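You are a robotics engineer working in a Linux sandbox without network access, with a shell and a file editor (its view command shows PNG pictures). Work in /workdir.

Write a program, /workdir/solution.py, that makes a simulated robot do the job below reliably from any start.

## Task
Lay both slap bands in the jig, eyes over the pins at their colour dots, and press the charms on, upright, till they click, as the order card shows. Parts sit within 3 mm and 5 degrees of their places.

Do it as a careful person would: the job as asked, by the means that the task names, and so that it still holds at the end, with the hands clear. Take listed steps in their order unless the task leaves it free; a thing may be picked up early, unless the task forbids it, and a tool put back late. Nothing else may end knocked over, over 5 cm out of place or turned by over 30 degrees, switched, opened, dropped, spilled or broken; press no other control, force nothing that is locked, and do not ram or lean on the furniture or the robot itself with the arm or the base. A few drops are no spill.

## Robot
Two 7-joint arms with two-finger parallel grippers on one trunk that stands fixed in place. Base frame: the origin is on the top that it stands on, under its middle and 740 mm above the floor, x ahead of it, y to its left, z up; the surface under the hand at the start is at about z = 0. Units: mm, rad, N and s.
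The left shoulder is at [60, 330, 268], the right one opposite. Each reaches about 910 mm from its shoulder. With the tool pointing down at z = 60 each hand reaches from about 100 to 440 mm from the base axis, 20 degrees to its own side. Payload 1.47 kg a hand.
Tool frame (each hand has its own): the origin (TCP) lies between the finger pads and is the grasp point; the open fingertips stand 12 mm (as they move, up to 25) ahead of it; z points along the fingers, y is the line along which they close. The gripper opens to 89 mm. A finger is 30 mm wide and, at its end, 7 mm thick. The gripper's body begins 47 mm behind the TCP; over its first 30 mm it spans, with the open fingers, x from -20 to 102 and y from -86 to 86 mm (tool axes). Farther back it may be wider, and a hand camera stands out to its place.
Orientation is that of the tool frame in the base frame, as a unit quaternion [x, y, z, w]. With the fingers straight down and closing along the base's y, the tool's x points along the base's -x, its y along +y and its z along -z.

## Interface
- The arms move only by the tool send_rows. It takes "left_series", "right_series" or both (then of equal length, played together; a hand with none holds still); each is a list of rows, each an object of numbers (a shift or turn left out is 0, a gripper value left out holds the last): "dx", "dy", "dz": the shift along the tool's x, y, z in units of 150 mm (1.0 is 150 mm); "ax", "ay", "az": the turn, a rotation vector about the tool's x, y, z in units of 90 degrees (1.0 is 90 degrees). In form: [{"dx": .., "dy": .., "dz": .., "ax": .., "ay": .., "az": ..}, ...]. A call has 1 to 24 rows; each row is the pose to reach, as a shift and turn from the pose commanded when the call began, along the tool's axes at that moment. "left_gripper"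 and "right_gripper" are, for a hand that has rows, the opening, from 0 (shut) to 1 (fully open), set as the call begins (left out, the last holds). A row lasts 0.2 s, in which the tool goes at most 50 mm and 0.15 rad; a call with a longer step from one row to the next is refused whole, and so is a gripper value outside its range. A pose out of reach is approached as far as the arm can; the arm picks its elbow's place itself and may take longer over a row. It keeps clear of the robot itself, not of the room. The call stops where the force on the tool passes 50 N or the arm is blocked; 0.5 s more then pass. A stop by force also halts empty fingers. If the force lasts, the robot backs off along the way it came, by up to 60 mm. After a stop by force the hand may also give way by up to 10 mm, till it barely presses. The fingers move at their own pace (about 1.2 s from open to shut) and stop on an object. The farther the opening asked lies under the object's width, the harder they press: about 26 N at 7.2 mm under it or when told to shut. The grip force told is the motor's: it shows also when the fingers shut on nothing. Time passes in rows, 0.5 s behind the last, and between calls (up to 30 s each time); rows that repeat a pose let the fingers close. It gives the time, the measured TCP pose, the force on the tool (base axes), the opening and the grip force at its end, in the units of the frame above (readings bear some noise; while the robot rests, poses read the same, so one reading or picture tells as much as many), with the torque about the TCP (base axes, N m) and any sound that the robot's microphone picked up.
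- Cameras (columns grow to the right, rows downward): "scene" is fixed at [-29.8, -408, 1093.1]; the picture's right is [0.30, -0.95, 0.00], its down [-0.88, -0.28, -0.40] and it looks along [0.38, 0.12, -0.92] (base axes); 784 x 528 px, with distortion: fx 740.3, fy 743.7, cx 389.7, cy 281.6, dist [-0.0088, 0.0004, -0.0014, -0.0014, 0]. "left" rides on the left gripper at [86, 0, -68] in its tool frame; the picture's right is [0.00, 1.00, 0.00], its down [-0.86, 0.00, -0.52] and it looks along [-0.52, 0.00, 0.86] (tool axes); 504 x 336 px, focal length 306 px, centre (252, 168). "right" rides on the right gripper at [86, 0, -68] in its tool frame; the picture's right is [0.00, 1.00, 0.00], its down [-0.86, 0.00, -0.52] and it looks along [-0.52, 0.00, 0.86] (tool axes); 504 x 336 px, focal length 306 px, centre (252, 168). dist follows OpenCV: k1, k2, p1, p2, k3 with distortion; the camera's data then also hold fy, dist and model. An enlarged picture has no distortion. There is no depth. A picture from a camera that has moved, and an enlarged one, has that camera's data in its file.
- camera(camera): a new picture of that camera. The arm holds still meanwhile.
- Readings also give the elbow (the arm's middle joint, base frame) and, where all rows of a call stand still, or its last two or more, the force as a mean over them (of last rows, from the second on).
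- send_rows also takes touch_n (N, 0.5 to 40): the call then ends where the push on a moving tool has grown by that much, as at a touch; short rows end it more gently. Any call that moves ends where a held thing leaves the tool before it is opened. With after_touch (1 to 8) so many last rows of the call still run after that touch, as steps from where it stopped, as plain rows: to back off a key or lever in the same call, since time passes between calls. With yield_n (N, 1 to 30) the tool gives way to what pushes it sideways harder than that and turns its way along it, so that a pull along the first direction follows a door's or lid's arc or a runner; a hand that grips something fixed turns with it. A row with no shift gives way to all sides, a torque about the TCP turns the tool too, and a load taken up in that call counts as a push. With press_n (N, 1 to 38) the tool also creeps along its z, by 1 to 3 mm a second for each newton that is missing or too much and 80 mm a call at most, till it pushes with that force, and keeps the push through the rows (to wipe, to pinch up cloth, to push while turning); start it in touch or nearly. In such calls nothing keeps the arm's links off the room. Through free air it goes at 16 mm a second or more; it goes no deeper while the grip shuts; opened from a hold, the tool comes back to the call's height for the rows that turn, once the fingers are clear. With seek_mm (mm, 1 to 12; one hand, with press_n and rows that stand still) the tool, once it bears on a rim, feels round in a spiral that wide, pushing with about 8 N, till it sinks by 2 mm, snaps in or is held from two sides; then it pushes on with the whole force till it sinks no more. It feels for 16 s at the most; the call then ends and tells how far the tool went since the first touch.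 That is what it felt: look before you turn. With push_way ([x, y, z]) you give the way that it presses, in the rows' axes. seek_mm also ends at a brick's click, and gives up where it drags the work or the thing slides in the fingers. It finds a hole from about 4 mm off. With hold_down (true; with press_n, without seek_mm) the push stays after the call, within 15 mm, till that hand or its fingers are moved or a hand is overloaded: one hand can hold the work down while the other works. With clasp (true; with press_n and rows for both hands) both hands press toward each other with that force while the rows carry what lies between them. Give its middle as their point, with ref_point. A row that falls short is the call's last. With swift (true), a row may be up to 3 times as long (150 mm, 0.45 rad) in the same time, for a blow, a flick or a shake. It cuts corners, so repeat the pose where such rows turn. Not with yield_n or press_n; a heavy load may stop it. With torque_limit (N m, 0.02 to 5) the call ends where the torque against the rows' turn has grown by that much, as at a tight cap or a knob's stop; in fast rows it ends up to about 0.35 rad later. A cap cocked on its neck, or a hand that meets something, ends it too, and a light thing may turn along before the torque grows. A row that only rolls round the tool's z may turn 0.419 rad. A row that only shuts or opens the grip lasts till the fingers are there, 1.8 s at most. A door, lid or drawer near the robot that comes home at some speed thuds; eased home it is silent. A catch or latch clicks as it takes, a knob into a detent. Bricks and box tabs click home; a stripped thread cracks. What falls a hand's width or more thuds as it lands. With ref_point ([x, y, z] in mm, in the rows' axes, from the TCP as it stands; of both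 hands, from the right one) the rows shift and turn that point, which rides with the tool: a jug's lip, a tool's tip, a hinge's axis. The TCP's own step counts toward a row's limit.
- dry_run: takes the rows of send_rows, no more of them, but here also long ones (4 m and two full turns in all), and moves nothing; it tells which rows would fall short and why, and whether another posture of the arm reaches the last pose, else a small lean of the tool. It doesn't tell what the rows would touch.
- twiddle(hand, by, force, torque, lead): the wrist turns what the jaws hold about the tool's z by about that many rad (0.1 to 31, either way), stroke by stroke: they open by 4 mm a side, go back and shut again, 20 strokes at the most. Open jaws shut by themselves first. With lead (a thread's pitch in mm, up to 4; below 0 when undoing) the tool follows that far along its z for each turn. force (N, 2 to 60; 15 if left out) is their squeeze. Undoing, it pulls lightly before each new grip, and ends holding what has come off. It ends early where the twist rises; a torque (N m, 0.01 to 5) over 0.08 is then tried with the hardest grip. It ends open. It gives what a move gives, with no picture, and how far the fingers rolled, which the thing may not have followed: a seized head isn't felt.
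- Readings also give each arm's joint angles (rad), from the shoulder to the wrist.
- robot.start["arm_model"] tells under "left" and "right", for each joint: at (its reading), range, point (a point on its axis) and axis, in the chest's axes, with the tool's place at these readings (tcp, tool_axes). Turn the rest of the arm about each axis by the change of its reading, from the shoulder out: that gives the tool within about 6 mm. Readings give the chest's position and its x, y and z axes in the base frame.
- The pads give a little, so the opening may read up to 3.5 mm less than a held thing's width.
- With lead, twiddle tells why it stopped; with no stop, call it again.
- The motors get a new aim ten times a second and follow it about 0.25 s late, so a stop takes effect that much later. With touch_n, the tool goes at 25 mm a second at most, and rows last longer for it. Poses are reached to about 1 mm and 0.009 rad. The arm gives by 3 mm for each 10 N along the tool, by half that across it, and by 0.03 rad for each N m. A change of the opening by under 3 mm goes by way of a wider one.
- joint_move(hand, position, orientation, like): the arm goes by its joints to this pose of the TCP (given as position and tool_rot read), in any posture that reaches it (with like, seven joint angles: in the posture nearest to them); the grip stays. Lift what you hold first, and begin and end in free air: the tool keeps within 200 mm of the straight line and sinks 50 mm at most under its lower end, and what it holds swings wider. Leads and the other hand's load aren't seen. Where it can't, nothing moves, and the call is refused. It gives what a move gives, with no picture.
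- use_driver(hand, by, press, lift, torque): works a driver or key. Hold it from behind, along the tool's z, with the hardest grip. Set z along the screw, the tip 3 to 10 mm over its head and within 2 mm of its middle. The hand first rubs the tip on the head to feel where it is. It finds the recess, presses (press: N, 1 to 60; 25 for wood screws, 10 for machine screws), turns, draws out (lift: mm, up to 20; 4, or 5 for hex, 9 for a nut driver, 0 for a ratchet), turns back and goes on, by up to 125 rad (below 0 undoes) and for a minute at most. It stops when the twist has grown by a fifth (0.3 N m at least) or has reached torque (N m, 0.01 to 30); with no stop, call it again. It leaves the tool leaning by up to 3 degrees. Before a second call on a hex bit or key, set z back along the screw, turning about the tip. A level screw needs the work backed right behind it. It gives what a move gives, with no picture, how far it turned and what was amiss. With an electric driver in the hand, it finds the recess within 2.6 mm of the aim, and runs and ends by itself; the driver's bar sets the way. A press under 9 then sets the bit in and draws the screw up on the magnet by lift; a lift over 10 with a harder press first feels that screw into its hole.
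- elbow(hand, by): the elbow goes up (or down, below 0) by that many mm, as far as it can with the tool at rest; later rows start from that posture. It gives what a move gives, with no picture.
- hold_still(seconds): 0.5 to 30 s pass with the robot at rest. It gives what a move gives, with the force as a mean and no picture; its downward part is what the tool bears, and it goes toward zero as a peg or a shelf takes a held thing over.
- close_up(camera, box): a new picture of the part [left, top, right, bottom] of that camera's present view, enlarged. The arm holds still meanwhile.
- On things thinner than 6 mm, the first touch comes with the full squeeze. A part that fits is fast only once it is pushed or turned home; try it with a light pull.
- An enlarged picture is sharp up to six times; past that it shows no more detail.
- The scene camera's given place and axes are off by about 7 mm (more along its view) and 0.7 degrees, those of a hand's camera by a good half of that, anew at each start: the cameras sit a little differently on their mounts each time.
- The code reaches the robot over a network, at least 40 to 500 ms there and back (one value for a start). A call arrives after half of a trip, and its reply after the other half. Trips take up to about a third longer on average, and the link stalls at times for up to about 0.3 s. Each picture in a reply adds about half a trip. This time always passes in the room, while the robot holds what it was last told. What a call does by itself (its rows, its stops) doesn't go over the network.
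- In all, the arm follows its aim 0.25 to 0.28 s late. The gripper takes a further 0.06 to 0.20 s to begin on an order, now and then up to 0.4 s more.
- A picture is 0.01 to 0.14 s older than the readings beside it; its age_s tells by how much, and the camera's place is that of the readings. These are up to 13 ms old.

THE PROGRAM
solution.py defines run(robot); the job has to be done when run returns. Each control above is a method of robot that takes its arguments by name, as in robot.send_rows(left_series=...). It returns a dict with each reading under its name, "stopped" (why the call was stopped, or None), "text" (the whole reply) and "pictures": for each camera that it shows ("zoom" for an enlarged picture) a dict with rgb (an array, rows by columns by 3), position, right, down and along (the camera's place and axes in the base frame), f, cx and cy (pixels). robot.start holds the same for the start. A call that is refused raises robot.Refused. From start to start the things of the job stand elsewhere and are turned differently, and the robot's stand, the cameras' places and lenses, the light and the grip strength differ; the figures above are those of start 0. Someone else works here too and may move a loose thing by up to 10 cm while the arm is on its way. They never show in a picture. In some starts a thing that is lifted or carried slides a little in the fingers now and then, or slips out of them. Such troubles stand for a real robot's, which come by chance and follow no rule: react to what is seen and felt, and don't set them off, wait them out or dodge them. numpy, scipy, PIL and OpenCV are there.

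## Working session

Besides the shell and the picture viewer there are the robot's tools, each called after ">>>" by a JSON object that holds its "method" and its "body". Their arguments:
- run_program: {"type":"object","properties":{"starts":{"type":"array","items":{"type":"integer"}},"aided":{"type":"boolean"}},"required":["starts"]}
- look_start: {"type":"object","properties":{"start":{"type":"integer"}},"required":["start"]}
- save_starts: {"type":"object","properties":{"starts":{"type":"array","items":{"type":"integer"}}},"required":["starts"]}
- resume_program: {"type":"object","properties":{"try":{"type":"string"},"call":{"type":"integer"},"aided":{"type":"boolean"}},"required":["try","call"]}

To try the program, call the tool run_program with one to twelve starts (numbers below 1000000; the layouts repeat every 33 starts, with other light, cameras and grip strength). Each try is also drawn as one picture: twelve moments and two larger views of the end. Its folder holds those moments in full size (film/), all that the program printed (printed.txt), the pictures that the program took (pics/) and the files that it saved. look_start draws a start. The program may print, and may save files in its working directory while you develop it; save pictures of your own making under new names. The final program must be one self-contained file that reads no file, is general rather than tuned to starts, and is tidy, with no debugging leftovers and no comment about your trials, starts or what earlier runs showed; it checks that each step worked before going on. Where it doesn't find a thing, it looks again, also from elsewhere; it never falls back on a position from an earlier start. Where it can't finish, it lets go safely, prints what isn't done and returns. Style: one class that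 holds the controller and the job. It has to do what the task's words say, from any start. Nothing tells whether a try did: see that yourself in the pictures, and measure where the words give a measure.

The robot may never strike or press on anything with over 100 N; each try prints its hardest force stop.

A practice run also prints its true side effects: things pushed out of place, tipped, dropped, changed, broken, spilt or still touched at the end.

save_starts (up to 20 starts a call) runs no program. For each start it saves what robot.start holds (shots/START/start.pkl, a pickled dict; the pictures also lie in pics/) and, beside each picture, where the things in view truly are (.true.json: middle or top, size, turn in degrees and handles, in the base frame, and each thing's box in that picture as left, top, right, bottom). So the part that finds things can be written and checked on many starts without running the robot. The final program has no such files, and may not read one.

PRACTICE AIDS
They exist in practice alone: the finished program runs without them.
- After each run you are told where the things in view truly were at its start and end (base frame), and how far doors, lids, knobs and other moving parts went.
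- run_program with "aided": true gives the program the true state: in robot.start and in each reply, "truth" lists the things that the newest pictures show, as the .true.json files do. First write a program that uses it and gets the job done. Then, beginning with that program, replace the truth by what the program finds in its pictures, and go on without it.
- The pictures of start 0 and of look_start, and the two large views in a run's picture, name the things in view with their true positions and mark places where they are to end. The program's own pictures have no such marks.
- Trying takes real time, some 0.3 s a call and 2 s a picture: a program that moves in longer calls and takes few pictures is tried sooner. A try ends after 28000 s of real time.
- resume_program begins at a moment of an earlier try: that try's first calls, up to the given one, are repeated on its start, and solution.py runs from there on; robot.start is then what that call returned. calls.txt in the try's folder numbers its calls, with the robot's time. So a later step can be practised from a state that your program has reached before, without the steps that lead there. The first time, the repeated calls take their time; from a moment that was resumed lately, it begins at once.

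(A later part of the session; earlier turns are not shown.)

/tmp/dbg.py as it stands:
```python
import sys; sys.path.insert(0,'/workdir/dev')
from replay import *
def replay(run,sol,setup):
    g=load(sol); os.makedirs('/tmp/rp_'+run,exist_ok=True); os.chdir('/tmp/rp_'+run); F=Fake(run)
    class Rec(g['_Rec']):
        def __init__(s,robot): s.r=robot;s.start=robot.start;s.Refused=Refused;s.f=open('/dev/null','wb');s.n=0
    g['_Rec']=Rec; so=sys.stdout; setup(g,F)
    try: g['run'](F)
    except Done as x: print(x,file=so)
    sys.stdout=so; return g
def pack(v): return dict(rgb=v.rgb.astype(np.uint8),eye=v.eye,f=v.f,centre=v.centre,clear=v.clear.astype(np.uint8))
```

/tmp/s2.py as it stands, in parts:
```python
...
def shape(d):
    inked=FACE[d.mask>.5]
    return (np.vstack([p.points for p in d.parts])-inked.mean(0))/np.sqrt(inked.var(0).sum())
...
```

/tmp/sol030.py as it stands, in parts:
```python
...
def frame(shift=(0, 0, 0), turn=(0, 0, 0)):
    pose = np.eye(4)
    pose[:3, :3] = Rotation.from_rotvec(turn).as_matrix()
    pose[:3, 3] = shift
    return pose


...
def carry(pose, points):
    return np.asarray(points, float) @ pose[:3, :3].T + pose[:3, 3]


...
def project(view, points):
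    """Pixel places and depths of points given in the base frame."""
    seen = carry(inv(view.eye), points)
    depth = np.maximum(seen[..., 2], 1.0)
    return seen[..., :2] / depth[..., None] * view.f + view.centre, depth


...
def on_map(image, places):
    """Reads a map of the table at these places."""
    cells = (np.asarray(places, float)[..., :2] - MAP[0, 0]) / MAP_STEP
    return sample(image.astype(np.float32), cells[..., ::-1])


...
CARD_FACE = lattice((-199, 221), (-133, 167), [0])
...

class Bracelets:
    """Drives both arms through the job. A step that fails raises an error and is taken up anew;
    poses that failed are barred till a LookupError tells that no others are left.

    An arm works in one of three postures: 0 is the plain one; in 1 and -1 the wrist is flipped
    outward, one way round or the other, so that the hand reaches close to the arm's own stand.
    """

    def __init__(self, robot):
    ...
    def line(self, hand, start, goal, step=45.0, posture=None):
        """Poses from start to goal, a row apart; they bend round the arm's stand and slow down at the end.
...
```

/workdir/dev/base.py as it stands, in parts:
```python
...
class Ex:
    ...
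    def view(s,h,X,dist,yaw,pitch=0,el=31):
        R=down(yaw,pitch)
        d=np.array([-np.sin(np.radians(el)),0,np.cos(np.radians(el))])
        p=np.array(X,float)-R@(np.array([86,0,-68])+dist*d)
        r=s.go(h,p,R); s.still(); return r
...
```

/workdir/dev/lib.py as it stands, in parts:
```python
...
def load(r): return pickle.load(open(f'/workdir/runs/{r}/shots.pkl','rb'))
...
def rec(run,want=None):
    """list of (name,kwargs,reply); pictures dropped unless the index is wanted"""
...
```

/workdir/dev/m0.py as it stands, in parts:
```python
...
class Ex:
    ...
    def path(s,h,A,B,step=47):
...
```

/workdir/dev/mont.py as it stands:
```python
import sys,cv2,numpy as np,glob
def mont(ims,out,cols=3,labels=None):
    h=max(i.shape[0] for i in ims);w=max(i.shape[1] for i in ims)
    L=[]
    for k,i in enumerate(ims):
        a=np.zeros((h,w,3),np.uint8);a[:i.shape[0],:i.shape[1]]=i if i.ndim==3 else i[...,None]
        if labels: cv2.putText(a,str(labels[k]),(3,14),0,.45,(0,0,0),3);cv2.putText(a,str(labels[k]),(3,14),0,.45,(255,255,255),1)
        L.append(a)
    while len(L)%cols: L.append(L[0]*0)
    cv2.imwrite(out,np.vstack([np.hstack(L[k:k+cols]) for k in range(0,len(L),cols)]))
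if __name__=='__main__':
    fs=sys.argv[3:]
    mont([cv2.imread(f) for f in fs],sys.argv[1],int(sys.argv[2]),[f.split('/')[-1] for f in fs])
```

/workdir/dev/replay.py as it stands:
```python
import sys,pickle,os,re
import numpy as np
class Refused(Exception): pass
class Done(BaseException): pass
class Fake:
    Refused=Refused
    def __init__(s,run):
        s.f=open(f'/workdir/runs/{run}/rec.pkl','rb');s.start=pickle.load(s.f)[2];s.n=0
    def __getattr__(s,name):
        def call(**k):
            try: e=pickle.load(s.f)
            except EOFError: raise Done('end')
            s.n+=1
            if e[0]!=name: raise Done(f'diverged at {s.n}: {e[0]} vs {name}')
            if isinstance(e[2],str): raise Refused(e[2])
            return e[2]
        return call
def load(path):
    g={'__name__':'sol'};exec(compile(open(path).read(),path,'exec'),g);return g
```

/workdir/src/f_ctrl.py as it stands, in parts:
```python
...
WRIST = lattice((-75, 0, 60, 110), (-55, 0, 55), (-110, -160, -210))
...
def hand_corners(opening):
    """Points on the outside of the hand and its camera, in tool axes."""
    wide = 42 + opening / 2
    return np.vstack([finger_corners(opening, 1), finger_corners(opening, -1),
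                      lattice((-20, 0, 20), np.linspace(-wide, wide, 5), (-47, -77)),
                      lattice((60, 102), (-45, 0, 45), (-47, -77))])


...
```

```bash
cd /workdir && L=runs/030_start222/log.txt; n=$(grep -n "what seemed" $L | head -1 | cut -d: -f1); sed -n "$((n-10)),$((n+2))p" $L | cut -c1-170; ls runs/030_start222 runs/030_start222/film | head -30; cat src/e_charm.py | sed -n '/^def find_fallen/,$p'; sed -n '/^def spots/,/^def /p' src/c_survey.py; sed -n 1,36p src/g_find.py
```

```text
#1002 t803.8 use/park R20 [126.8, -693.2, 303.1] F[-0.7, 0.6, -0.1] w88.6  
#1003 t804.8 use/park R2 [111.0, -719.7, 299.6] F[0.1, 0.4, -0.2] w88.6  
#1005 t809.4 right_charm/look_down_on L20 [518.9, 426.5, 137.8] F[-0.7, -0.5, 0.8] w88.9 {'gripper': 1.0} 
#1006 t810.6 right_charm/look_down_on L3 [529.3, 449.9, 116.1] F[-0.5, 1.2, 0.5] w88.9 {'gripper': 1.0} 
#1007 pic right_charm/look_down_on left [0, 0, 504, 336]
#1008 pic next_charm/right_charm left [174, 78, 342, 190]
#1010 t815.4 right_charm/look_down_on L20 [518.5, 435.4, 116.2] F[0.0, 0.4, -0.2] w88.9 {'gripper': 1.0} 
#1011 t816.5 right_charm/look_down_on L3 [517.7, 434.1, 116.0] F[0.3, -0.7, 0.1] w88.9 {'gripper': 1.0} 
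#1012 pic right_charm/look_down_on left [0, 0, 504, 336]
#1013 pic next_charm/right_charm left [173, 76, 341, 188]
Setback: what seemed a fallen charm is none
#1015 t819.1 survey/take_posture L7 [298.0, 493.8, 220.6] F[0.5, 0.0, -0.6] w88.9  
#1016 t823.0 JOINT next_charm/survey/take_posture left like[-0.6, -0.3, -0.0, 2.4, 0.0, 0.9, -2.4] got[-0.5, -0.6, -0.1, 2.6, -0.1, 1.2, -2.4] 
runs/030_start222:
calls.txt
film
film.png
log.txt
pics
printed.txt
rec.pkl
solution.py

runs/030_start222/film:
00_0s.png
01_37s.png
02_77s.png
03_114s.png
04_162s.png
05_224s.png
06_312s.png
07_434s.png
08_598s.png
09_698s.png
10_815s.png
11_909s.png
def find_fallen(views, place):
    """The pose of a charm at about this place that stands on its edge or lies on its face, or None.

    One view tells little of its height; several also show its hole, and may disagree a little.
    """
    def merit(result):
        sunk = max(0.0, -8 - carry(result.pose, CHARM_BODY)[:, 2].min())
        return result.score - 0.05 * len(views) * abs(np.sin(2 * tilt(result.pose))) - several * sunk / 15

    several = len(views) > 1
    model = BLANK if several else Thing(body=BLANK.body, parts=BLANK.parts[:1])
    leans, fits = [(0, 0), *product([35], range(0, 360, 60)), *product([90], range(0, 180, 20))], []
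    for spread, reaches, needed in ((6, (5, 3, 2, 1, 0.6), 0.5), (2, (1.5, 1, 0.6), 0.8)):
        for lean, yaw in leans:
            drop = 4 * (several and spread > 2 and not lean)
            guess = level(place - (0, 0, drop), rad(yaw)) @ frame(turn=(0, rad(lean), 0)) @ frame(-CHARM_MIDDLE)
            fits.append(fit(views, model, guess, [spread] * 3 + [12, 12, .001], reaches, several))
        body = max(fits, key=merit)
        if body.agree[0] < needed:
            return None
        place = carry(body.pose, CHARM_MIDDLE)
    pose = fit(views, model, body.pose, (3, 3, 3, 2, 2, .001), (1.5, 1)).pose
    upper, lower = sorted((pose, pose @ frame(2 * CHARM_MIDDLE, (np.pi, 0, 0))), key=tilt)
    if tilt(upper) < FALLEN:
        return lower if markings(views, upper) < 0 else None
    return max(upper, lower, key=lambda face: markings(views, face))
def spots(view, width, z):
    """Places and strengths of things about this wide that differ from all round them, clearest first."""
    size = width * view.f / (view.eye[2, 3] - z)
    colours = np.dstack([view.tint[..., 1:] * SHADED[1:], view.tint[..., 0], view.clear])
    weakest, ways = np.ones_like(view.clear), np.zeros_like(view.clear)
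    for way in ring(0, 0, 0, size * 1.1, np.arange(0, 360, 15))[:, :2]:
        beside = cv2.warpAffine(colours, np.c_[np.eye(2), way], tuple(PICTURE))
        known = (beside[..., 4] * view.clear > 0.99).astype(np.float32)
        differs = np.minimum(norm((beside - colours)[..., :4], axis=2), 0.2) * known
        share, total = (cv2.GaussianBlur(image, (0, 0), size / 4) for image in (known, differs))
        weakest = np.where(share > 0.8, np.minimum(weakest, total / (share + 1e-6)), weakest)
        ways += share > 0.8
    strength = weakest * (ways > 13)
    rows, columns = np.nonzero((strength > 0.03) & (strength == ndimage.maximum_filter(strength, int(size * 1.3) | 1)))
    order = np.argsort(-strength[rows, columns])
    return ground(view, np.c_[columns, rows][order], z), strength[rows, columns][order]


def locate_jig(views):

    # ------------------------------------------------------------ finding

    def survey(self, for_charms=False):
        """Looks over the whole table with both cameras, each time from somewhat other places."""
        x, shift = ((385, 0), (430, 90), (330, 45), (470, 140))[self.surveys % 4]
        self.surveys += 1
        self.views = []
        for hand in sorted(SIDE, key=lambda hand: hand != self.hand):
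            self.hand = hand
            if self.posture[hand] or self.drifted():
                self.take_posture(0, self.pose())
            self.rise(HIGH)
        if for_charms:
            self.charms, self.fallen, self.spots = [], [], np.empty((0, 3))
        for y in (660 + shift / 3, 400 + shift, 140 + shift, 140)[:4 if shift else 3]:
            goals = {hand: self.camera_at(hand, (x, side * y, 440), -side * np.pi / 2, rad(24))
                     for hand, side in SIDE.items()}
            for _ in range(2):
                paths = {hand: self.line(hand, self.aim[hand], goal, posture=0) for hand, goal in goals.items()}
                if self.play(paths, OPEN):
                    break
            for hand in SIDE:
                self.views.append(self.look(hand=hand))
                if for_charms:
                    self.scan(self.views[-1])
        if self.table_colour:
            self.map_table()

    def map_table(self):
        """Maps the table's extent and how far each place on it is from anything that lies there."""
        bare = mosaic(self.views, [bare_table(view, self.table_colour[view.hand]) for view in self.views], 0.0) > 0.5
        labels, _ = ndimage.label(ndimage.binary_opening(bare, iterations=3))
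        sizes = np.bincount(labels.ravel())
        sizes[0] = 0
        ours = np.isin(labels, [label for label in np.nonzero(sizes > 1000)[0]
```

View /workdir/runs/030_start222/film.png

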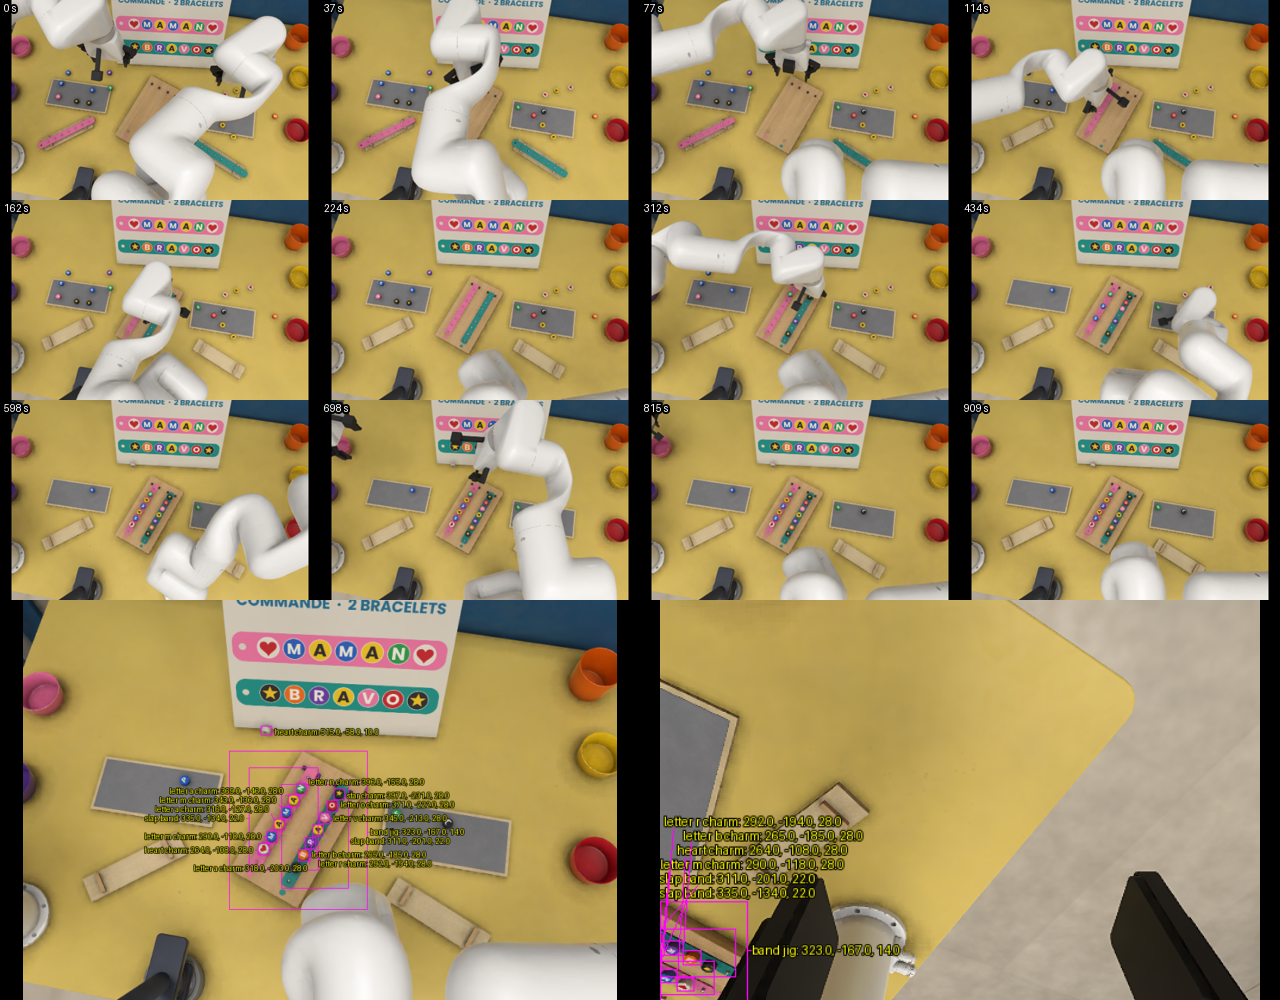

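```bash
cd /workdir && L=runs/030_start214/log.txt; n=$(grep -n "Setback: the move ended" $L | head -1 | cut -d: -f1); sed -n "$((n-14)),$((n+42))p" $L | cut -c1-215
```

```text
#470 t561.0 use/park R11 [110.2, -719.8, 296.2] F[-0.3, 0.8, -0.5] w32.1  
#472 t565.6 hover/travel L20 [222.4, 18.3, 160.6] F[-0.4, -0.3, 0.2] w31.9 {'gripper': 0.36} 
#473 t568.0 hover/travel L8 [271.7, -277.4, 101.8] F[0.5, 0.4, -0.3] w31.9 {'gripper': 0.36} 
#474 pic bring_charm/measure_charm left [167, 101, 335, 213]
   charm 5 272.6 -276.5 9.8 y106.73 t0.0 s0.991 k1.047 [-0.03  0.03]
   plan_charm d5 left p0 cost0.0 slot8 272.6 -276.6 28.4 y-73.27 t0.0 > 240.1 179.1 51.4 y-172.88 t0.0 cpu0.1
#475 t569.4 bring_charm/take L3 [272.8, -277.0, 41.7] F[-0.2, 0.2, -0.2] w31.9 {'gripper': 0.36} 
#476 t571.2 bring_charm/take L6 [273.1, -277.5, 27.3] F[0.8, 0.2, 0.0] w31.9 {'touch_n': 5.0} 
#477 t572.1 bring_charm/take L2 [272.2, -276.7, 28.5] F[0.1, -0.1, -0.5] w31.9 {'touch_n': 5.0} 
#478 t573.3 take/grip L1 [271.7, -276.9, 28.2] F[-0.3, -0.3, 0.3] w12.0 {'gripper': 0.13} 
#479 t574.5 take/grip L1 [271.8, -276.9, 28.1] F[0.7, 0.3, -0.2] w32.1 {'gripper': 0.36} 
Setback: the thing is not in the fingers
#480 t575.6 recover/rise L3 [271.2, -277.1, 101.0] F[0.0, -0.3, 0.6] w32.1  
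#482 t577.2 search/look_down_on L5 [273.6, -266.9, 224.8] F[4.3, 1.2, -2.5] w88.0 {'gripper': 1.0} ['the right upper arm leant on something, up to 12 N', 'stops so far: 1', 'stopped in row 5 (left hand): the arm was
Setback: the move ended early: stopped in row 5 (left hand): the arm was blocked (hand on the other arm); the commanded pose is now the measured one
   plan_charm d4 left p0 cost0.2 RELAY 281.5 459.1 33.9 y175.76 t0.0 > 245.7 -171.4 37.1 y-69.67 t0.0 cpu0.1
#484 t581.9 hover/travel L20 [285.1, 206.1, 142.9] F[0.0, -0.4, 0.1] w32.2 {'gripper': 0.36} ['the right upper arm leant on something, up to 4 N', 'stops so far: 1']
#485 t584.9 hover/travel L12 [284.8, 457.8, 101.6] F[-0.1, 0.1, -0.4] w32.2 {'gripper': 0.36} ['stops so far: 1']
#486 pic bring_charm/measure_charm left [168, 94, 336, 206]
   charm 4 283.1 460.2 10.5 y-42.98 t25.6 s0.986 k1.069 [ 0.21 -0.47]
   plan_charm d4 left p0 cost0.0 RELAY 283.8 459.4 33.9 y155.27 t0.0 > 245.8 -171.4 34.4 y-69.67 t0.0 cpu0.1
#487 t586.5 bring_charm/take L4 [283.1, 460.0, 46.9] F[0.5, -0.4, -0.3] w32.2 {'gripper': 0.36} ['stops so far: 1']
#488 t588.3 bring_charm/take L6 [282.9, 458.5, 32.8] F[0.7, 0.6, -0.7] w32.2 {'touch_n': 5.0} ['stops so far: 1']
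#489 t589.3 bring_charm/take L2 [283.8, 460.1, 33.7] F[0.4, 1.0, -0.8] w32.2 {'touch_n': 5.0} ['stops so far: 1']
#490 t591.1 take/grip L1 [283.9, 460.2, 33.6] F[-0.2, 0.5, -0.4] w20.3 {'gripper': 0.13} ['stops so far: 1']
#492 t595.8 set_down/travel L20 [263.0, 83.6, 80.2] F[1.8, -0.3, -0.6] w20.3  ['stops so far: 1']
#493 t599.1 set_down/travel L14 [248.0, -171.1, 57.1] F[-0.1, -0.4, -0.4] w20.3  ['stops so far: 1']
#494 t601.5 bring_charm/set_down L9 [245.5, -172.0, 33.5] F[-0.3, 0.0, 0.1] w20.3 {'touch_n': 3.0} ['stops so far: 1']
#495 t602.7 let_go/grip L1 [245.4, -172.0, 33.6] F[-0.1, 0.7, 0.0] w32.4 {'gripper': 0.36} ['stops so far: 1']
#496 t604.0 set_down/let_go L4 [245.7, -172.4, 53.4] F[0.0, 0.3, -1.1] w32.4  ['stops so far: 1']
   plan_charm d4 left p0 cost0.8 slot13 242.4 -169.0 28.4 y-51.86 t0.0 > 373.0 195.7 51.4 y7.12 t0.0 cpu0.2
#498 t606.0 hover/travel L6 [242.8, -168.8, 100.4] F[-0.4, -0.3, -0.4] w32.4 {'gripper': 0.36} ['stops so far: 1']
#499 pic bring_charm/measure_charm left [167, 94, 335, 206]
   charm 4 244.1 -170.8 8.7 y-46.33 t0.0 s0.989 k1.039 [-0.05  0.  ]
   plan_charm d4 left p0 cost0.8 slot13 240.4 -167.0 28.4 y-46.33 t0.0 > 373.0 195.7 51.4 y7.12 t0.0 cpu0.2
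#500 t607.7 bring_charm/take L3 [240.6, -167.6, 41.2] F[-1.5, 0.0, -0.7] w32.4 {'gripper': 0.36} ['stops so far: 1']
#501 t609.4 bring_charm/take L6 [239.6, -167.8, 29.5] F[0.6, 1.0, 0.4] w32.4 {'touch_n': 5.0} ['stops so far: 1']
#502 t610.4 bring_charm/take L2 [240.3, -167.5, 28.7] F[-0.2, 0.6, 0.6] w32.4 {'touch_n': 5.0} ['stops so far: 1']
#503 t611.7 take/grip L1 [240.3, -167.6, 28.8] F[-0.3, 0.8, 0.2] w19.4 {'gripper': 0.13} ['stops so far: 1']
#505 t615.0 seat_charm/travel L13 [371.8, 197.7, 98.5] F[0.3, -0.2, -0.9] w19.4  ['stops so far: 1']
#506 pic seat_charm/measure_held left [186, 196, 312, 280]
   refit 376.5 198.9 79.7 y7.46 t0.4 d[-0.9  0.6 -0.1] s1.00 like0.96 [1.0, 1.0, 1.0]
#507 pic seat_charm/find_stud left [0, 0, 504, 336]
   fit find_stud BAND 287.4 184.6 23.2 y7.67 t0.1 d[-0.4 -0.4  0.2] s0.87 [1.0, 0.0, 0.0, 0.8, 0.8, 0.0, 0.0, 0.0, 1.0]
#508 t616.5 bring_charm/seat_charm L4 [374.6, 195.5, 59.5] F[0.8, 0.4, 0.0] w19.4  ['stops so far: 1']
#509 t617.5 seat_charm/settle L2 [373.6, 195.0, 59.7] F[0.6, 0.0, -0.4] w19.4  ['stops so far: 1']
#510 t620.2 bring_charm/seat_charm L9 [373.2, 196.0, 52.0] F[0.0, 0.2, -0.2] w19.4 {'touch_n': 4.0} ['heard: snap', 'stops so far: 1', "stopped in row 9 (left hand): the force on the tool changed by as much as was a
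#511 t621.5 let_go/grip L1 [373.6, 195.8, 52.1] F[-0.2, -0.1, -0.3] w32.0 {'gripper': 0.36} ['stops so far: 1']
#512 t622.8 seat_charm/let_go L4 [373.4, 196.1, 73.2] F[0.2, 0.3, -0.9] w32.0  ['stops so far: 1']
#514 t623.9 hover/travel L2 [372.6, 195.7, 100.1] F[-1.2, 0.1, -0.1] w32.0 {'gripper': 0.36} ['stops so far: 1']
#515 pic fasten/find_stud left [0, 0, 504, 336]
   fit find_stud BAND 287.3 184.5 23.2 y7.62 t0.0 d[-0.3 -0.7  0.2] s0.89 [1.0, 0.0, 0.0, 0.8, 0.8, 0.0, 1.0, 0.0, 0.0]
#516 pic fasten/measure_on_stud left [187, 130, 313, 214]
   refit 378.8 196.8 33.1 y7.95 t0.8 d[0.3 0.  0. ] s0.99 like0.99 [1.0, 1.0, 1.0]
   refit 378.8 196.8 33.1 y7.96 t0.8 d[ 0.3 -0.   0. ] s0.99 like0.99 [1.0, 1.0, 1.0]
   refit 378.8 196.8 33.1 y7.94 t0.8 d[0.3 0.1 0. ] s0.99 like0.99 [1.0, 1.0, 1.0]
   refit 378.8 196.8 33.1 y7.98 t0.8 d[ 0.3 -0.1  0. ] s0.99 like0.99 [1.0, 1.0, 1.0]
```

```bash
cd /workdir && L=runs/030_start229/log.txt; grep -n "Setback" $L | cut -c1-80; n=$(grep -n "came down on" $L | head -1 | cut -d: -f1); sed -n "$((n-22)),$((n+75))p" $L | grep -v "search/scan\|recover/rise\|look_down_on" | cut -c1-150
```

```text
362:Setback: the thing slipped out of the fingers
377:Setback: a charm is no longer where it was seen
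417:Setback: the thing is not in the fingers
464:Setback: the fingers came down on something
485:Setback: the fingers came down on something
513:Setback: the fingers came down on something
536:Setback: the fingers came down on something
556:Setback: the fingers came down on something
570:Setback: no hand can take this charm to its stud
#393 t437.6 seat_charm/let_go R4 [251.9, 256.8, 70.1] F[0.2, -0.7, -1.2] w32.2  
#395 t438.7 hover/travel R2 [251.1, 255.9, 99.7] F[0.0, -0.4, -0.1] w32.2 {'gripper': 0.36} 
#396 pic fasten/find_stud right [0, 0, 504, 336]
   fit find_stud BAND 296.6 272.6 23.0 y20.69 t0.0 d[ 0.1 -0.6 -0. ] s0.90 [1.0, 0.8, 0.0, 0.0, 1.0, 0.8, 0.0, 0.0, 0.0]
#397 pic fasten/measure_on_stud right [186, 137, 312, 221]
   refit 251.4 255.6 32.9 y20.80 t0.2 d[-0.3 -0.  -0. ] s0.97 like0.98 [1.0, 1.0, 1.0]
   refit 251.4 255.6 32.9 y20.83 t0.2 d[-0.3  0.1 -0. ] s0.97 like0.98 [1.0, 1.0, 1.0]
   refit 251.4 255.6 32.9 y20.77 t0.2 d[-0.3 -0.1 -0. ] s0.97 like0.98 [1.0, 1.0, 1.0]
   refit 251.4 255.6 32.9 y20.86 t0.2 d[-0.3  0.1 -0. ] s0.97 like0.98 [1.0, 1.0, 1.0]
   refit 251.4 255.6 32.9 y20.74 t0.2 d[-0.3 -0.1 -0. ] s0.97 like0.98 [1.0, 1.0, 1.0]
   refit 251.4 255.6 32.9 y20.90 t0.2 d[-0.2  0.2 -0. ] s0.97 like0.98 [1.0, 1.0, 1.0]
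   refit 251.4 255.6 32.9 y20.71 t0.2 d[-0.2 -0.2 -0. ] s0.97 like0.98 [1.0, 1.0, 1.0]
   measure_on_stud slot1 d1 askew0.17 off[-0.2 -0.3] clickedTrue cpu0.2
   plan_charm d8 right p0 cost25.9 RELAY 277.9 10.4 33.9 y-170.15 t0.0 > 327.2 119.5 37.1 y59.26 t0.0 cpu0.1
#399 t443.8 hover/travel R20 [276.4, 21.9, 100.3] F[1.1, -0.3, -0.3] w32.2 {'gripper': 0.36} 
#400 t444.8 hover/travel R2 [278.0, 10.0, 99.8] F[0.5, -0.4, 0.4] w32.2 {'gripper': 0.36} 
#401 pic bring_charm/measure_charm right [166, 109, 334, 221]
   charm 8 284.2 7.5 13.5 y-46.80 t27.3 s0.987 k1.047 [0.06 0.02]
   plan_charm d8 right p0 cost15.9 RELAY 279.9 5.7 33.9 y-161.98 t0.0 > 327.1 119.5 33.8 y59.26 t0.0 cpu0.1
#402 t446.4 bring_charm/take R3 [279.6, 6.4, 45.7] F[-0.1, -0.5, -0.6] w32.2 {'gripper': 0.36} 
#403 t447.7 bring_charm/take R6 [279.5, 6.8, 44.9] F[0.9, -0.5, 2.6] w32.2 {'touch_n': 5.0} ["stopped in row 4 (right hand): the force on the tool cha
#404 t448.4 take/grip R1 [279.5, 6.7, 44.8] F[0.5, -0.1, 2.6] w32.2 {'gripper': 0.36} 
Setback: the fingers came down on something
   charm 8 287.5 8.4 4.2 y-37.37 t10.0 s0.987 k1.051 [-0.21 -0.14]
   plan_charm d8 right p0 cost51.7 RELAY 281.3 2.8 28.4 y53.15 t0.0 > 320.2 108.0 29.6 y59.26 t0.0 cpu0.2
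#414 t459.7 hover/travel R19 [283.0, 1.5, 99.5] F[0.3, -0.2, 0.2] w31.4 {'gripper': 0.36} 
#415 pic bring_charm/measure_charm right [163, 91, 331, 203]
   charm 8 286.5 7.5 11.2 y-41.03 t26.7 s0.993 k1.057 [ 0.07 -0.15]
   plan_charm d8 right p0 cost29.9 RELAY 296.2 6.8 33.9 y169.16 t0.0 > 320.2 107.3 34.4 y59.26 t0.0 cpu0.1
#417 t463.9 hover/travel R16 [295.1, 7.9, 99.3] F[0.4, 0.3, 0.3] w31.4 {'gripper': 0.36} 
#418 pic bring_charm/measure_charm right [163, 92, 331, 204]
   charm 8 285.8 8.4 12.1 y-46.58 t23.9 s0.986 k1.059 [0.02 0.03]
   plan_charm d8 right p0 cost35.9 RELAY 294.5 7.4 33.9 y170.70 t0.0 > 320.2 107.4 34.4 y59.26 t0.0 cpu0.1
#419 t465.5 bring_charm/take R3 [295.2, 6.9, 48.1] F[-0.1, 1.0, -0.2] w31.4 {'gripper': 0.36} 
#420 t466.8 bring_charm/take R6 [295.0, 8.6, 44.7] F[1.1, -0.8, 2.9] w31.4 {'touch_n': 5.0} ["stopped in row 4 (right hand): the force on the tool cha
#421 t467.6 take/grip R1 [294.9, 8.3, 44.8] F[0.5, -0.8, 3.1] w31.4 {'gripper': 0.36} 
Setback: the fingers came down on something
   charm 8 288.4 6.9 -2.3 y137.84 t7.0 s0.990 k1.066 [0.71 0.02]
   plan_charm d8 right p0 cost14.9 RELAY 280.2 2.8 33.9 y44.12 t0.0 > 320.2 107.7 35.9 y59.26 t0.0 cpu0.1
#431 t477.4 hover/travel R16 [280.1, 3.8, 101.4] F[0.0, -0.7, -0.3] w32.4 {'gripper': 0.36} 
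#432 pic bring_charm/measure_charm right [167, 88, 335, 200]
   charm 8 286.0 7.0 10.3 y-42.55 t26.7 s0.993 k1.063 [ 0.06 -0.16]
   plan_charm d8 right p0 cost67.9 RELAY 296.1 9.0 33.9 y-170.56 t0.0 > 320.0 107.5 34.4 y59.26 t0.0 cpu0.1
#434 t482.3 hover/travel R19 [297.4, 8.3, 99.5] F[-0.7, -0.4, -0.2] w32.4 {'gripper': 0.36} 
#435 pic bring_charm/measure_charm right [168, 88, 336, 200]
   charm 8 285.2 7.9 12.7 y-40.05 t23.9 s0.987 k1.057 [-0.15  0.14]
   plan_charm d8 left p0 cost31.9 RELAY 281.4 4.7 33.9 y-143.19 t0.0 > 329.0 110.0 34.4 y-39.29 t0.0 cpu0.1
#437 t485.8 park/take_posture R13 [299.0, -499.3, 219.1] F[-1.1, -0.7, -0.7] w32.4  
#438 t490.1 JOINT use/park/take_posture right like[-0.6, -0.3, -0.0, 2.4, 0.0, 0.9, -0.4] got[-0.6, -0.6, -0.0, 2.6, -0.0, 1.2, -0.4] 
#440 t492.5 use/park R8 [109.6, -719.4, 299.6] F[0.2, 0.1, 0.4] w32.4  
#442 t497.3 hover/travel L20 [299.7, 149.8, 154.1] F[0.4, -0.4, 0.2] w32.0 {'gripper': 0.36} 
#443 t499.2 hover/travel L6 [280.6, 2.6, 98.2] F[-0.4, -0.7, 0.5] w32.0 {'gripper': 0.36} 
   plan_charm d8 left p0 cost31.9 RELAY 281.4 4.7 33.9 y-143.19 t0.0 > 329.0 110.0 34.4 y-39.29 t0.0 cpu0.1
#444 t500.5 bring_charm/take L3 [279.5, 7.9, 46.6] F[-0.6, -0.3, 1.2] w32.0 {'gripper': 0.36} 
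#445 t501.4 take/settle L2 [282.7, 4.4, 49.6] F[-0.5, 0.3, 0.4] w32.0  
#446 t502.9 bring_charm/take L6 [282.4, 2.9, 43.3] F[0.7, 0.4, 1.4] w32.0 {'touch_n': 5.0} ["stopped in row 5 (left hand): the force on the tool chang
#447 t503.7 take/grip L1 [282.4, 3.0, 43.4] F[-0.3, 0.6, 0.5] w32.0 {'gripper': 0.36} 
Setback: the fingers came down on something
   charm 8 286.3 7.9 14.4 y-37.60 t16.0 s0.990 k1.019 [-0.3  -0.16]
   plan_charm d8 left p0 cost23.9 RELAY 288.9 4.0 33.9 y-49.77 t0.0 > 328.9 109.9 32.8 y-39.29 t0.0 cpu0.1
#459 t513.0 hover/travel L12 [285.9, 3.6, 101.1] F[0.6, -0.3, -0.9] w31.9 {'gripper': 0.36} 
#460 pic bring_charm/measure_charm left [167, 107, 335, 219]
   charm 8 285.2 9.3 11.7 y-43.06 t26.8 s0.992 k1.069 [ 0.02 -0.05]
   plan_charm d8 left p0 cost97.7 RELAY 280.9 8.8 33.9 y178.92 t0.0 > 328.9 110.0 34.4 y-39.29 t0.0 cpu0.1
#462 t517.6 hover/travel L17 [282.1, 8.7, 99.8] F[-0.1, -0.8, 0.6] w31.9 {'gripper': 0.36} 
#463 pic bring_charm/measure_charm left [173, 108, 341, 220]
   charm 8 286.2 7.9 13.4 y133.88 t25.7 s0.981 k1.052 [ 0.18 -0.13]
   plan_charm d8 left p0 cost94.9 RELAY 281.4 8.6 33.9 y176.53 t0.0 > 328.8 109.9 33.8 y-39.29 t0.0 cpu0.1
#464 t519.1 bring_charm/take L3 [282.4, 9.5, 47.3] F[-0.9, 0.0, 1.1] w31.9 {'gripper': 0.36} 
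#465 t520.4 bring_charm/take L6 [282.0, 7.9, 44.6] F[-0.5, -0.4, 1.0] w31.9 {'touch_n': 5.0} ["stopped in row 4 (left hand): the force on the tool cha
#466 t521.2 take/grip L1 [282.0, 8.0, 44.7] F[0.1, 0.4, 0.7] w31.9 {'gripper': 0.36} 
Setback: the fingers came down on something
```

```bash
cd /workdir && L=runs/030_start214/log.txt; n=$(grep -n "Setback: the place was not" $L | head -1 | cut -d: -f1); sed -n "$((n-12)),$((n+24))p" $L | sed "s/'stops so far: 1',\? \?//" | cut -c1-185; sed -n 1,30p dev/lib.py; python3 - <<'E'
import sys; sys.path.insert(0,'/workdir/dev')
from lib import *
R=rec('030_start214',{482})
r=R[482]
print(type(r), list(r)[:5] if isinstance(r,dict) else len(r))
for x in (r if not isinstance(r,dict) else [r]):
    if isinstance(x,dict) and 'left_position' in x: print({k:v for k,v in x.items() if k.endswith(('position','rot','angles','elbow'))})
E
```

```text
   plan_charm d7 left p0 cost0.0 RELAY 281.3 572.1 36.9 y-175.62 t0.0 > 375.1 114.6 34.2 y-34.35 t0.0 cpu0.0
#565 t678.1 hover/travel L20 [275.5, 535.1, 99.0] F[0.1, 0.0, 0.0] w31.8 {'gripper': 0.36} []
#566 t679.3 hover/travel L3 [281.5, 572.4, 100.7] F[0.4, -0.3, -0.2] w31.8 {'gripper': 0.36} []
#567 pic bring_charm/measure_charm left [165, 103, 333, 215]
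   charm 7 274.1 571.9 21.3 y-137.62 t32.8 s0.989 k0.982 [ 1.1  -0.66]
   plan_charm d7 left p0 cost0.0 RELAY 276.8 572.1 40.5 y-175.51 t0.0 > 375.3 114.5 33.0 y-34.35 t0.0 cpu0.0
#568 t682.2 bring_charm/take L3 [276.6, 571.8, 54.1] F[0.3, 0.4, 0.7] w31.8 {'gripper': 0.36} []
#569 t684.0 bring_charm/take L6 [276.9, 572.4, 40.2] F[-0.2, 0.3, 0.1] w31.8 {'touch_n': 5.0} []
#570 t685.3 take/grip L1 [276.9, 572.4, 40.3] F[0.8, 0.5, -0.3] w16.7 {'gripper': 0.13} []
#572 t690.0 set_down/travel L20 [353.6, 270.9, 84.0] F[-0.1, 0.6, 0.0] w16.7  []
#573 t693.0 set_down/travel L12 [375.1, 113.6, 55.0] F[-1.1, 0.4, 0.7] w16.7  []
#574 t695.0 bring_charm/set_down L9 [375.9, 114.9, 40.1] F[0.5, 0.2, 0.6] w16.7 {'touch_n': 3.0} ["stopped in row 7 (left hand): the force on the tool changed by as much as was asked; t
Setback: the place was not free
#576 t698.0 set_down/travel L12 [427.3, 113.4, 54.4] F[1.0, -0.1, 0.0] w16.7  []
#577 t700.0 put_aside/set_down L9 [427.6, 114.5, 40.1] F[0.0, 0.3, 1.5] w16.7 {'touch_n': 3.0} ["stopped in row 7 (left hand): the force on the tool changed by as much as was asked; the
While recovering: the place was not free
#579 t702.0 set_down/travel L7 [454.0, 37.6, 53.7] F[-0.5, 0.4, -0.1] w16.7  []
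#580 t704.1 put_aside/set_down L9 [454.9, 37.0, 40.3] F[-0.2, -0.4, 0.8] w16.1 {'touch_n': 3.0} ["stopped in row 8 (left hand): the force on the tool changed by as much as was asked; th
While recovering: the place was not free
#582 t707.4 set_down/travel L13 [558.0, -39.7, 53.8] F[-0.3, 1.3, -0.5] w16.1  []
#583 t709.5 put_aside/set_down L9 [555.7, -41.8, 40.6] F[0.1, 0.1, 0.4] w16.1 {'touch_n': 3.0} ["stopped in row 7 (left hand): the force on the tool changed by as much as was asked; the
While recovering: the place was not free
#584 t710.5 _run_code/recover L8 [556.1, -41.9, 41.8] F[0.3, -0.3, 3.2] w13.3 {'touch_n': 3.0} ["stopped in row 2 (left hand): the force on the tool changed by as much as was asked; the
While recovering: the thing slipped out of the fingers
#585 t711.6 recover/rise L3 [555.8, -41.7, 97.9] F[-0.7, 1.1, 0.0] w12.1  []
#587 t713.3 search/look_down_on L5 [544.7, -34.6, 257.8] F[0.6, 0.6, 0.8] w88.0 {'gripper': 1.0} []
#588 pic search/look_down_on left [0, 0, 504, 336]
#589 pic search/scan left [205, 110, 294, 169]
   charm 7 547.0 -35.4 10.9 y-2.03 t0.0 s0.989 k1.049 [ 0.08 -0.01]
#590 pic search/scan left [147, 198, 231, 254]
#592 t715.2 search/look_down_on L2 [544.8, -35.8, 258.2] F[-0.3, -0.2, -0.1] w88.8 {'gripper': 1.0} []
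#593 pic search/look_down_on left [0, 0, 504, 336]
   plan_charm d6 left p0 cost0.0 slot9 370.0 566.8 36.7 y-39.52 t0.0 > 267.6 183.0 51.4 y7.12 t0.0 cpu0.0
#595 t719.4 hover/travel L16 [369.4, 566.7, 99.9] F[-0.8, 0.7, 0.1] w32.4 {'gripper': 0.36} []
#596 pic bring_charm/measure_charm left [165, 110, 333, 222]
   charm 6 369.4 568.3 16.8 y-39.40 t0.0 s0.986 k1.055 [0.13 0.01]
   plan_charm d6 left p0 cost0.0 slot9 369.5 568.2 35.4 y-39.40 t0.0 > 267.6 183.0 51.4 y7.12 t0.0 cpu0.0
import sys,pickle,os,glob
sys.path.insert(0,'/workdir/dev')
src=''.join(open(f).read() for f in sorted(glob.glob('/workdir/src/[a-h]_*.py')))
exec(compile(src,'src','exec'),globals())
from mont import mont
np.set_printoptions(precision=2,suppress=True,linewidth=170)
def load(r): return pickle.load(open(f'/workdir/runs/{r}/shots.pkl','rb'))
def toolpose(read,h): return frame(read[h+'_position'],Rotation.from_quat(read[h+'_tool_rot']).as_rotvec())
def vw(s,corr=np.eye(4),fingers=True):
    v=make_view(s['pic'],corr)
    if fingers:
        T=toolpose(s['read'],s['cam'])
        for side in (1,-1): hide(v,carry(T,finger_corners(s['read'][s['cam']+'_width'],side)),3)
    return v
def draw(v,pose=None,model=None,im=None,k=1,col=(0,255,0)):
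    if im is None:
        im=(v.rgb[...,::-1]*(0.6+0.4*v.clear[...,None])).astype(np.uint8).copy()
        im=cv2.resize(im,None,fx=k,fy=k,interpolation=cv2.INTER_CUBIC)
    if model is not None:
        for p in model.parts:
            u,_=project(v,carry(pose,trace(v,pose,p)[0]))
            for x,y in (u+.5)*k:
                if 0<=x<im.shape[1] and 0<=y<im.shape[0]: im[int(y),int(x)]=col
    return im
def six(T): return np.r_[T[:3,3],np.degrees(Rotation.from_matrix(T[:3,:3]).as_rotvec())]
def rec(run,want=None):
    """list of (name,kwargs,reply); pictures dropped unless the index is wanted"""
    out=[]
    with open(f'/workdir/runs/{run}/rec.pkl','rb') as f:
        while True:
<class 'tuple'> 3
{'left_position': [273.6, -266.9, 224.8], 'left_tool_rot': [0.85, -0.516, 0.092, 0.054], 'left_joint angles': [0.574, 0.553, 0.857, 1.557, -0.536, 1.038, 0.456], 'left_elbow': [196.5, 197.9, 499.5], 'right_position': [110.7, -719.9, 296.3], 'right_tool_rot': [0.866, -0.501, 0.0, -0.001], 'right_joint angles': [-1.201, -0.295, -0.211, 2.14, -0.063, 1.293, -0.337], 'right_elbow': [36.7, -300.4, 564.9], 'chest position': [0.0, -0.1, 267.9]}
```

```bash
cd /workdir && python3 - <<'E'
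import sys; sys.path.insert(0,'/workdir/dev')
from lib import *
T=frame([273.6,-266.9,224.8],Rotation.from_quat([0.85,-0.516,0.092,0.054]).as_rotvec())
print(T.round(2))
for name,P in (('hand',hand_corners(89)),('wrist',WRIST)):
    p=carry(T,P); d=norm(p[:,:2]-(60,-330),axis=1); i=np.argsort(d)[:3]; print(name,[(P[k].round().tolist(),round(d[k]),round(p[k,2])) for k in i])
print('spoke',norm(T[:2,3]-247*T[:2,2]-(60,-330)))
E
grep -l "leant on\|blocked" runs/02[5-9]*/log.txt runs/030*/log.txt; grep -h "leant on\|was blocked" runs/01[5-9]*/log.txt runs/02[0-7]*/log.txt runs/029*/log.txt | grep "^#" | cut -c1-220 | head -12; sed -n 340,372p src/f_ctrl.py; sed -n '/def plan_charm/,/def forget/p' src/h_job.py | head -3; sed -n '/def holds/,/def plan_charm/p' src/h_job.py; grep -n "CARD_FACE" src/*.py | head -4
```

```text
[[   0.45   -0.89    0.1   273.6 ]
 [  -0.87   -0.46   -0.19 -266.9 ]
 [   0.21   -0.     -0.98  224.8 ]
 [   0.      0.      0.      1.  ]]
hand [([-20.0, 86.0, -77.0], 132, 296), ([-20.0, 86.0, -47.0], 133, 266), ([0.0, 86.0, -77.0], 134, 300)]
wrist [([0.0, 55.0, -210.0], 163, 430), ([0.0, 55.0, -160.0], 163, 381), ([0.0, 55.0, -110.0], 164, 332)]
spoke 218.0612377210202
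runs/030_start214/log.txt
#464 t643.7 bring_charm/take R6 [601.9, 89.2, 28.9] F[-0.1, -0.6, 0.4] w32.3 {'touch_n': 5.0} ['the right forearm leant on something, up to 4 N']
#206 t276.4 set_down/travel L19 [497.1, -129.8, 48.3] F[1.0, 0.6, -0.3] w19.4  ['the left forearm leant on something, up to 8 N']
#259 t374.1 set_down/travel L17 [473.1, -156.9, 49.7] F[0.4, 1.1, -0.1] w19.8  ['the left forearm leant on something, up to 6 N']
#335 t492.1 set_down/travel L13 [516.6, -109.7, 49.7] F[0.8, -0.5, 0.3] w19.6  ['the left forearm leant on something, up to 7 N']
    def look_down_on(self, point, distance, yaw=0.0, period=rad(30), pitch=rad(15)):
        """Takes a picture of a point from above, if it can with this pitch and this yaw plus any number of periods."""
        stations = []
        for hand, turn, lean in product(SIDE, rad(np.arange(0, 360, 30)), rad([0, -15, -30])):
            goal = self.aimed(hand, point, distance, yaw + turn, pitch + lean)
            if self.within(hand, goal, OPEN):
                effort = 0.2 * abs(self.roll(hand, goal) - self.roll(hand, self.pose(hand))) + 0.8 * (hand != self.hand)
                stations.append((effort + 2 * abs(wrap(turn, period)) + 2 * abs(lean), hand, goal))
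        for _, hand, goal in sorted(stations, key=lambda station: station[0])[:5]:
            self.use(hand)
            if self.go(goal, OPEN, posture=0):
                return self.look()
        raise LookupError('no camera can be brought there')
    def plan_charm(self, charm, slots):
        """The next move of a charm: onto a stud, else to where it can go onto one, else nearer to the hand for it."""
        def ready(moved):
    def holds(self, slot):
        """The ways in which a hand could hold a charm that sits on this stud; across the band is best."""
        seat, holds = self.slot_pose(slot), []
        obstacles = self.jig_points(seat)
        for turn, offset in product(rad(np.arange(0, 360, 15)), (0, 6, -6)):
            pose = self.charm_grasp(seat, heading(seat) + turn, offset)
            if not underfoot(pose, obstacles):
                cost = 0.6 * abs(np.sin(turn)) + abs(offset) / 8
                holds += [plan for hand in SIDE
                          for plan in self.plans(hand, pose, pose, CHARM_OPENING, cost, slot=slot, offset=offset)]
        return holds

    def charm_plans(self, charm, holds):
        """Ways to take a flat charm so that it comes upright into one of these holds."""
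        obstacles = self.obstacles(charm)
        for hold, fold in product(holds, range(charm.design.folds * (tilt(charm.pose) < LEANING))):
            turn = heading(hold.release) - heading(self.jig) + 2 * np.pi * fold / charm.design.folds
            grasp = self.charm_grasp(charm.pose, heading(charm.pose) + turn, hold.offset)
            if not underfoot(grasp, obstacles):
                yield from self.plans(hold.hand, grasp, hold.release, CHARM_OPENING, hold.cost, slot=hold.slot)

    def relay_plans(self, charm, hand, near, suits):
        """Ways for this hand to bring a charm to a free place on the table, near a point, where it suits."""
        obstacles, leaning, grasps = self.obstacles(charm), tilt(charm.pose) > LEANING, []
        turns = rad([0, 10, -10, 180, 170, 190] if leaning else np.arange(0, 360, 15))
        for turn, (offset, pitch) in product(turns, ((0, 0), (7, 0), (-7, 0), (0, rad(15)), (0, -rad(15)))):
            pose = self.charm_grasp(charm.pose, facing(charm.pose) + turn, offset, pitch)
            cost = abs(offset) / 10 + 20 * abs(pitch) + leaning * (abs(np.sin(turn)) + 0.3 * abs(turn))
            grasps += self.plans(hand, pose, pose, CHARM_OPENING, cost + underfoot(pose, obstacles), pitch=pitch)
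        for plan in sorted(grasps, key=lambda plan: plan.cost)[:3]:
            held = self.would_hold(plan.grasp, charm)
            for release in self.free_places(held, hand, near, plan.pitch):
                relays = list(self.plans(hand, plan.grasp, release, CHARM_OPENING, plan.cost, slot=None))
                if relays and suits(self.charm_at(charm.design, release @ held.grasp)):
                    yield from relays
                    break

    def workplace(self, hand):
        """A place that this hand reaches with ease and the other one too."""
        return np.array([320.0, 0.3 * self.base[hand][1]])

    @staticmethod
    def would_hold(grasp, charm):
        return Thing(grasp=inv(grasp) @ charm.pose, points=CHARM_BODY, width=CHARM_WIDTH, opening=CHARM_OPENING)

    @staticmethod
    def charm_at(design, pose):
        return Thing(design=design, pose=level((*pose[:2, 3], CHARM_THICK), heading(pose)), clutter=np.empty((0, 3)))

    def plan_charm(self, charm, slots):
src/d_card.py:6:CARD_FACE = lattice((-199, 221), (-133, 167), [0])
src/f_ctrl.py:108:        beside = (local[:, 0] < CARD_FACE[0, 0] - 10) | (local[:, 0] > CARD_FACE[-1, 0] + 10)
src/f_ctrl.py:109:        return bool((beside | (local[:, 2] > 10) | (points[:, 2] > carry(self.card, CARD_FACE)[:, 2].max() + 20)).all())
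src/g_find.py:129:                hide(view, carry(self.card, CARD_FACE), 8)
```

```bash
cd /workdir && cat > /tmp/q5.py <<'E'
import sys,pickle; sys.path.insert(0,'/tmp')
from dbg import *
import numpy as np
out=[]
def setup(g,F):
    B=g['Bracelets']; o=B.scan
    def sc(self,view,near=None):
        out.append(dict(view=pack(view),card=self.card,table=self.table,room=self.room,jig=self.jig,surveys=self.surveys,hand=view.hand,near=near,base=self.base))
        pickle.dump(out,open('/tmp/scan222.pkl','wb'))
        return o(self,view,near)
    B.scan=sc
replay('030_start222','/tmp/sol030.py',setup)
E
time python3 /tmp/q5.py > /dev/null 2>&1; python3 - <<'E'
import sys; sys.path.insert(0,'/workdir/dev')
from lib import *
out=pickle.load(open('/tmp/scan222.pkl','rb'))
print(len(out)); c=out[0]['card']; print(c.round(2)); print(carry(c,CARD_FACE).round())
ims=[]
for i,o in enumerate(out):
    p=o['view']; v=Thing(**p)
    px,d=project(v,np.array([515,-58,10.]))
    if o['surveys']>2 and 20<px[0]<484 and 20<px[1]<316 and len(ims)<12:
        im=v.rgb[...,::-1].copy()
        q=project(v,carry(c,CARD_FACE))[0]
        for a,b in ((0,1),(0,2),(1,3),(2,3)): cv2.line(im,tuple(q[a].astype(int)),tuple(q[b].astype(int)),(0,255,0),1)
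        x,y=px.astype(int); crop=np.zeros((100,100,3),np.uint8); s=im[max(0,y-50):y+50,max(0,x-50):x+50]; crop[:s.shape[0],:s.shape[1]]=s
        ims.append(cv2.resize(crop,(250,250),interpolation=cv2.INTER_CUBIC)); print(i,o['surveys'],o['hand'],px.round(),round(float(d)),on_map(o['table'],np.array([[515,-58,10.]])))
while len(ims)%6: ims.append(ims[0]*0)
cv2.imwrite('v/a.png',np.vstack([np.hstack(ims[i:i+6]) for i in range(0,len(ims),6)]))
E
```

```text
55
[[   0.13    0.53   -0.84  602.29]
 [  -0.99    0.06   -0.11 -179.91]
 [  -0.01    0.85    0.53  119.4 ]
 [   0.      0.      0.      1.  ]]
[[ 507.    9.    8.]
 [ 664.   28.  262.]
 [ 561. -408.    5.]
 [ 719. -388.  260.]]
14 3 right [393.  31.] 410 [1.]
16 3 right [385.  68.] 420 [1.]
24 4 right [285.  67.] 419 [1.]
30 5 right [349.  67.] 416 [1.]
38 6 right [316.  67.] 419 [1.]
44 7 right [391.  34.] 412 [1.]
46 7 right [387.  67.] 419 [1.]
54 8 right [285.  67.] 419 [1.]
real	2m16.009s
user	2m15.437s
sys	0m1.835s
```

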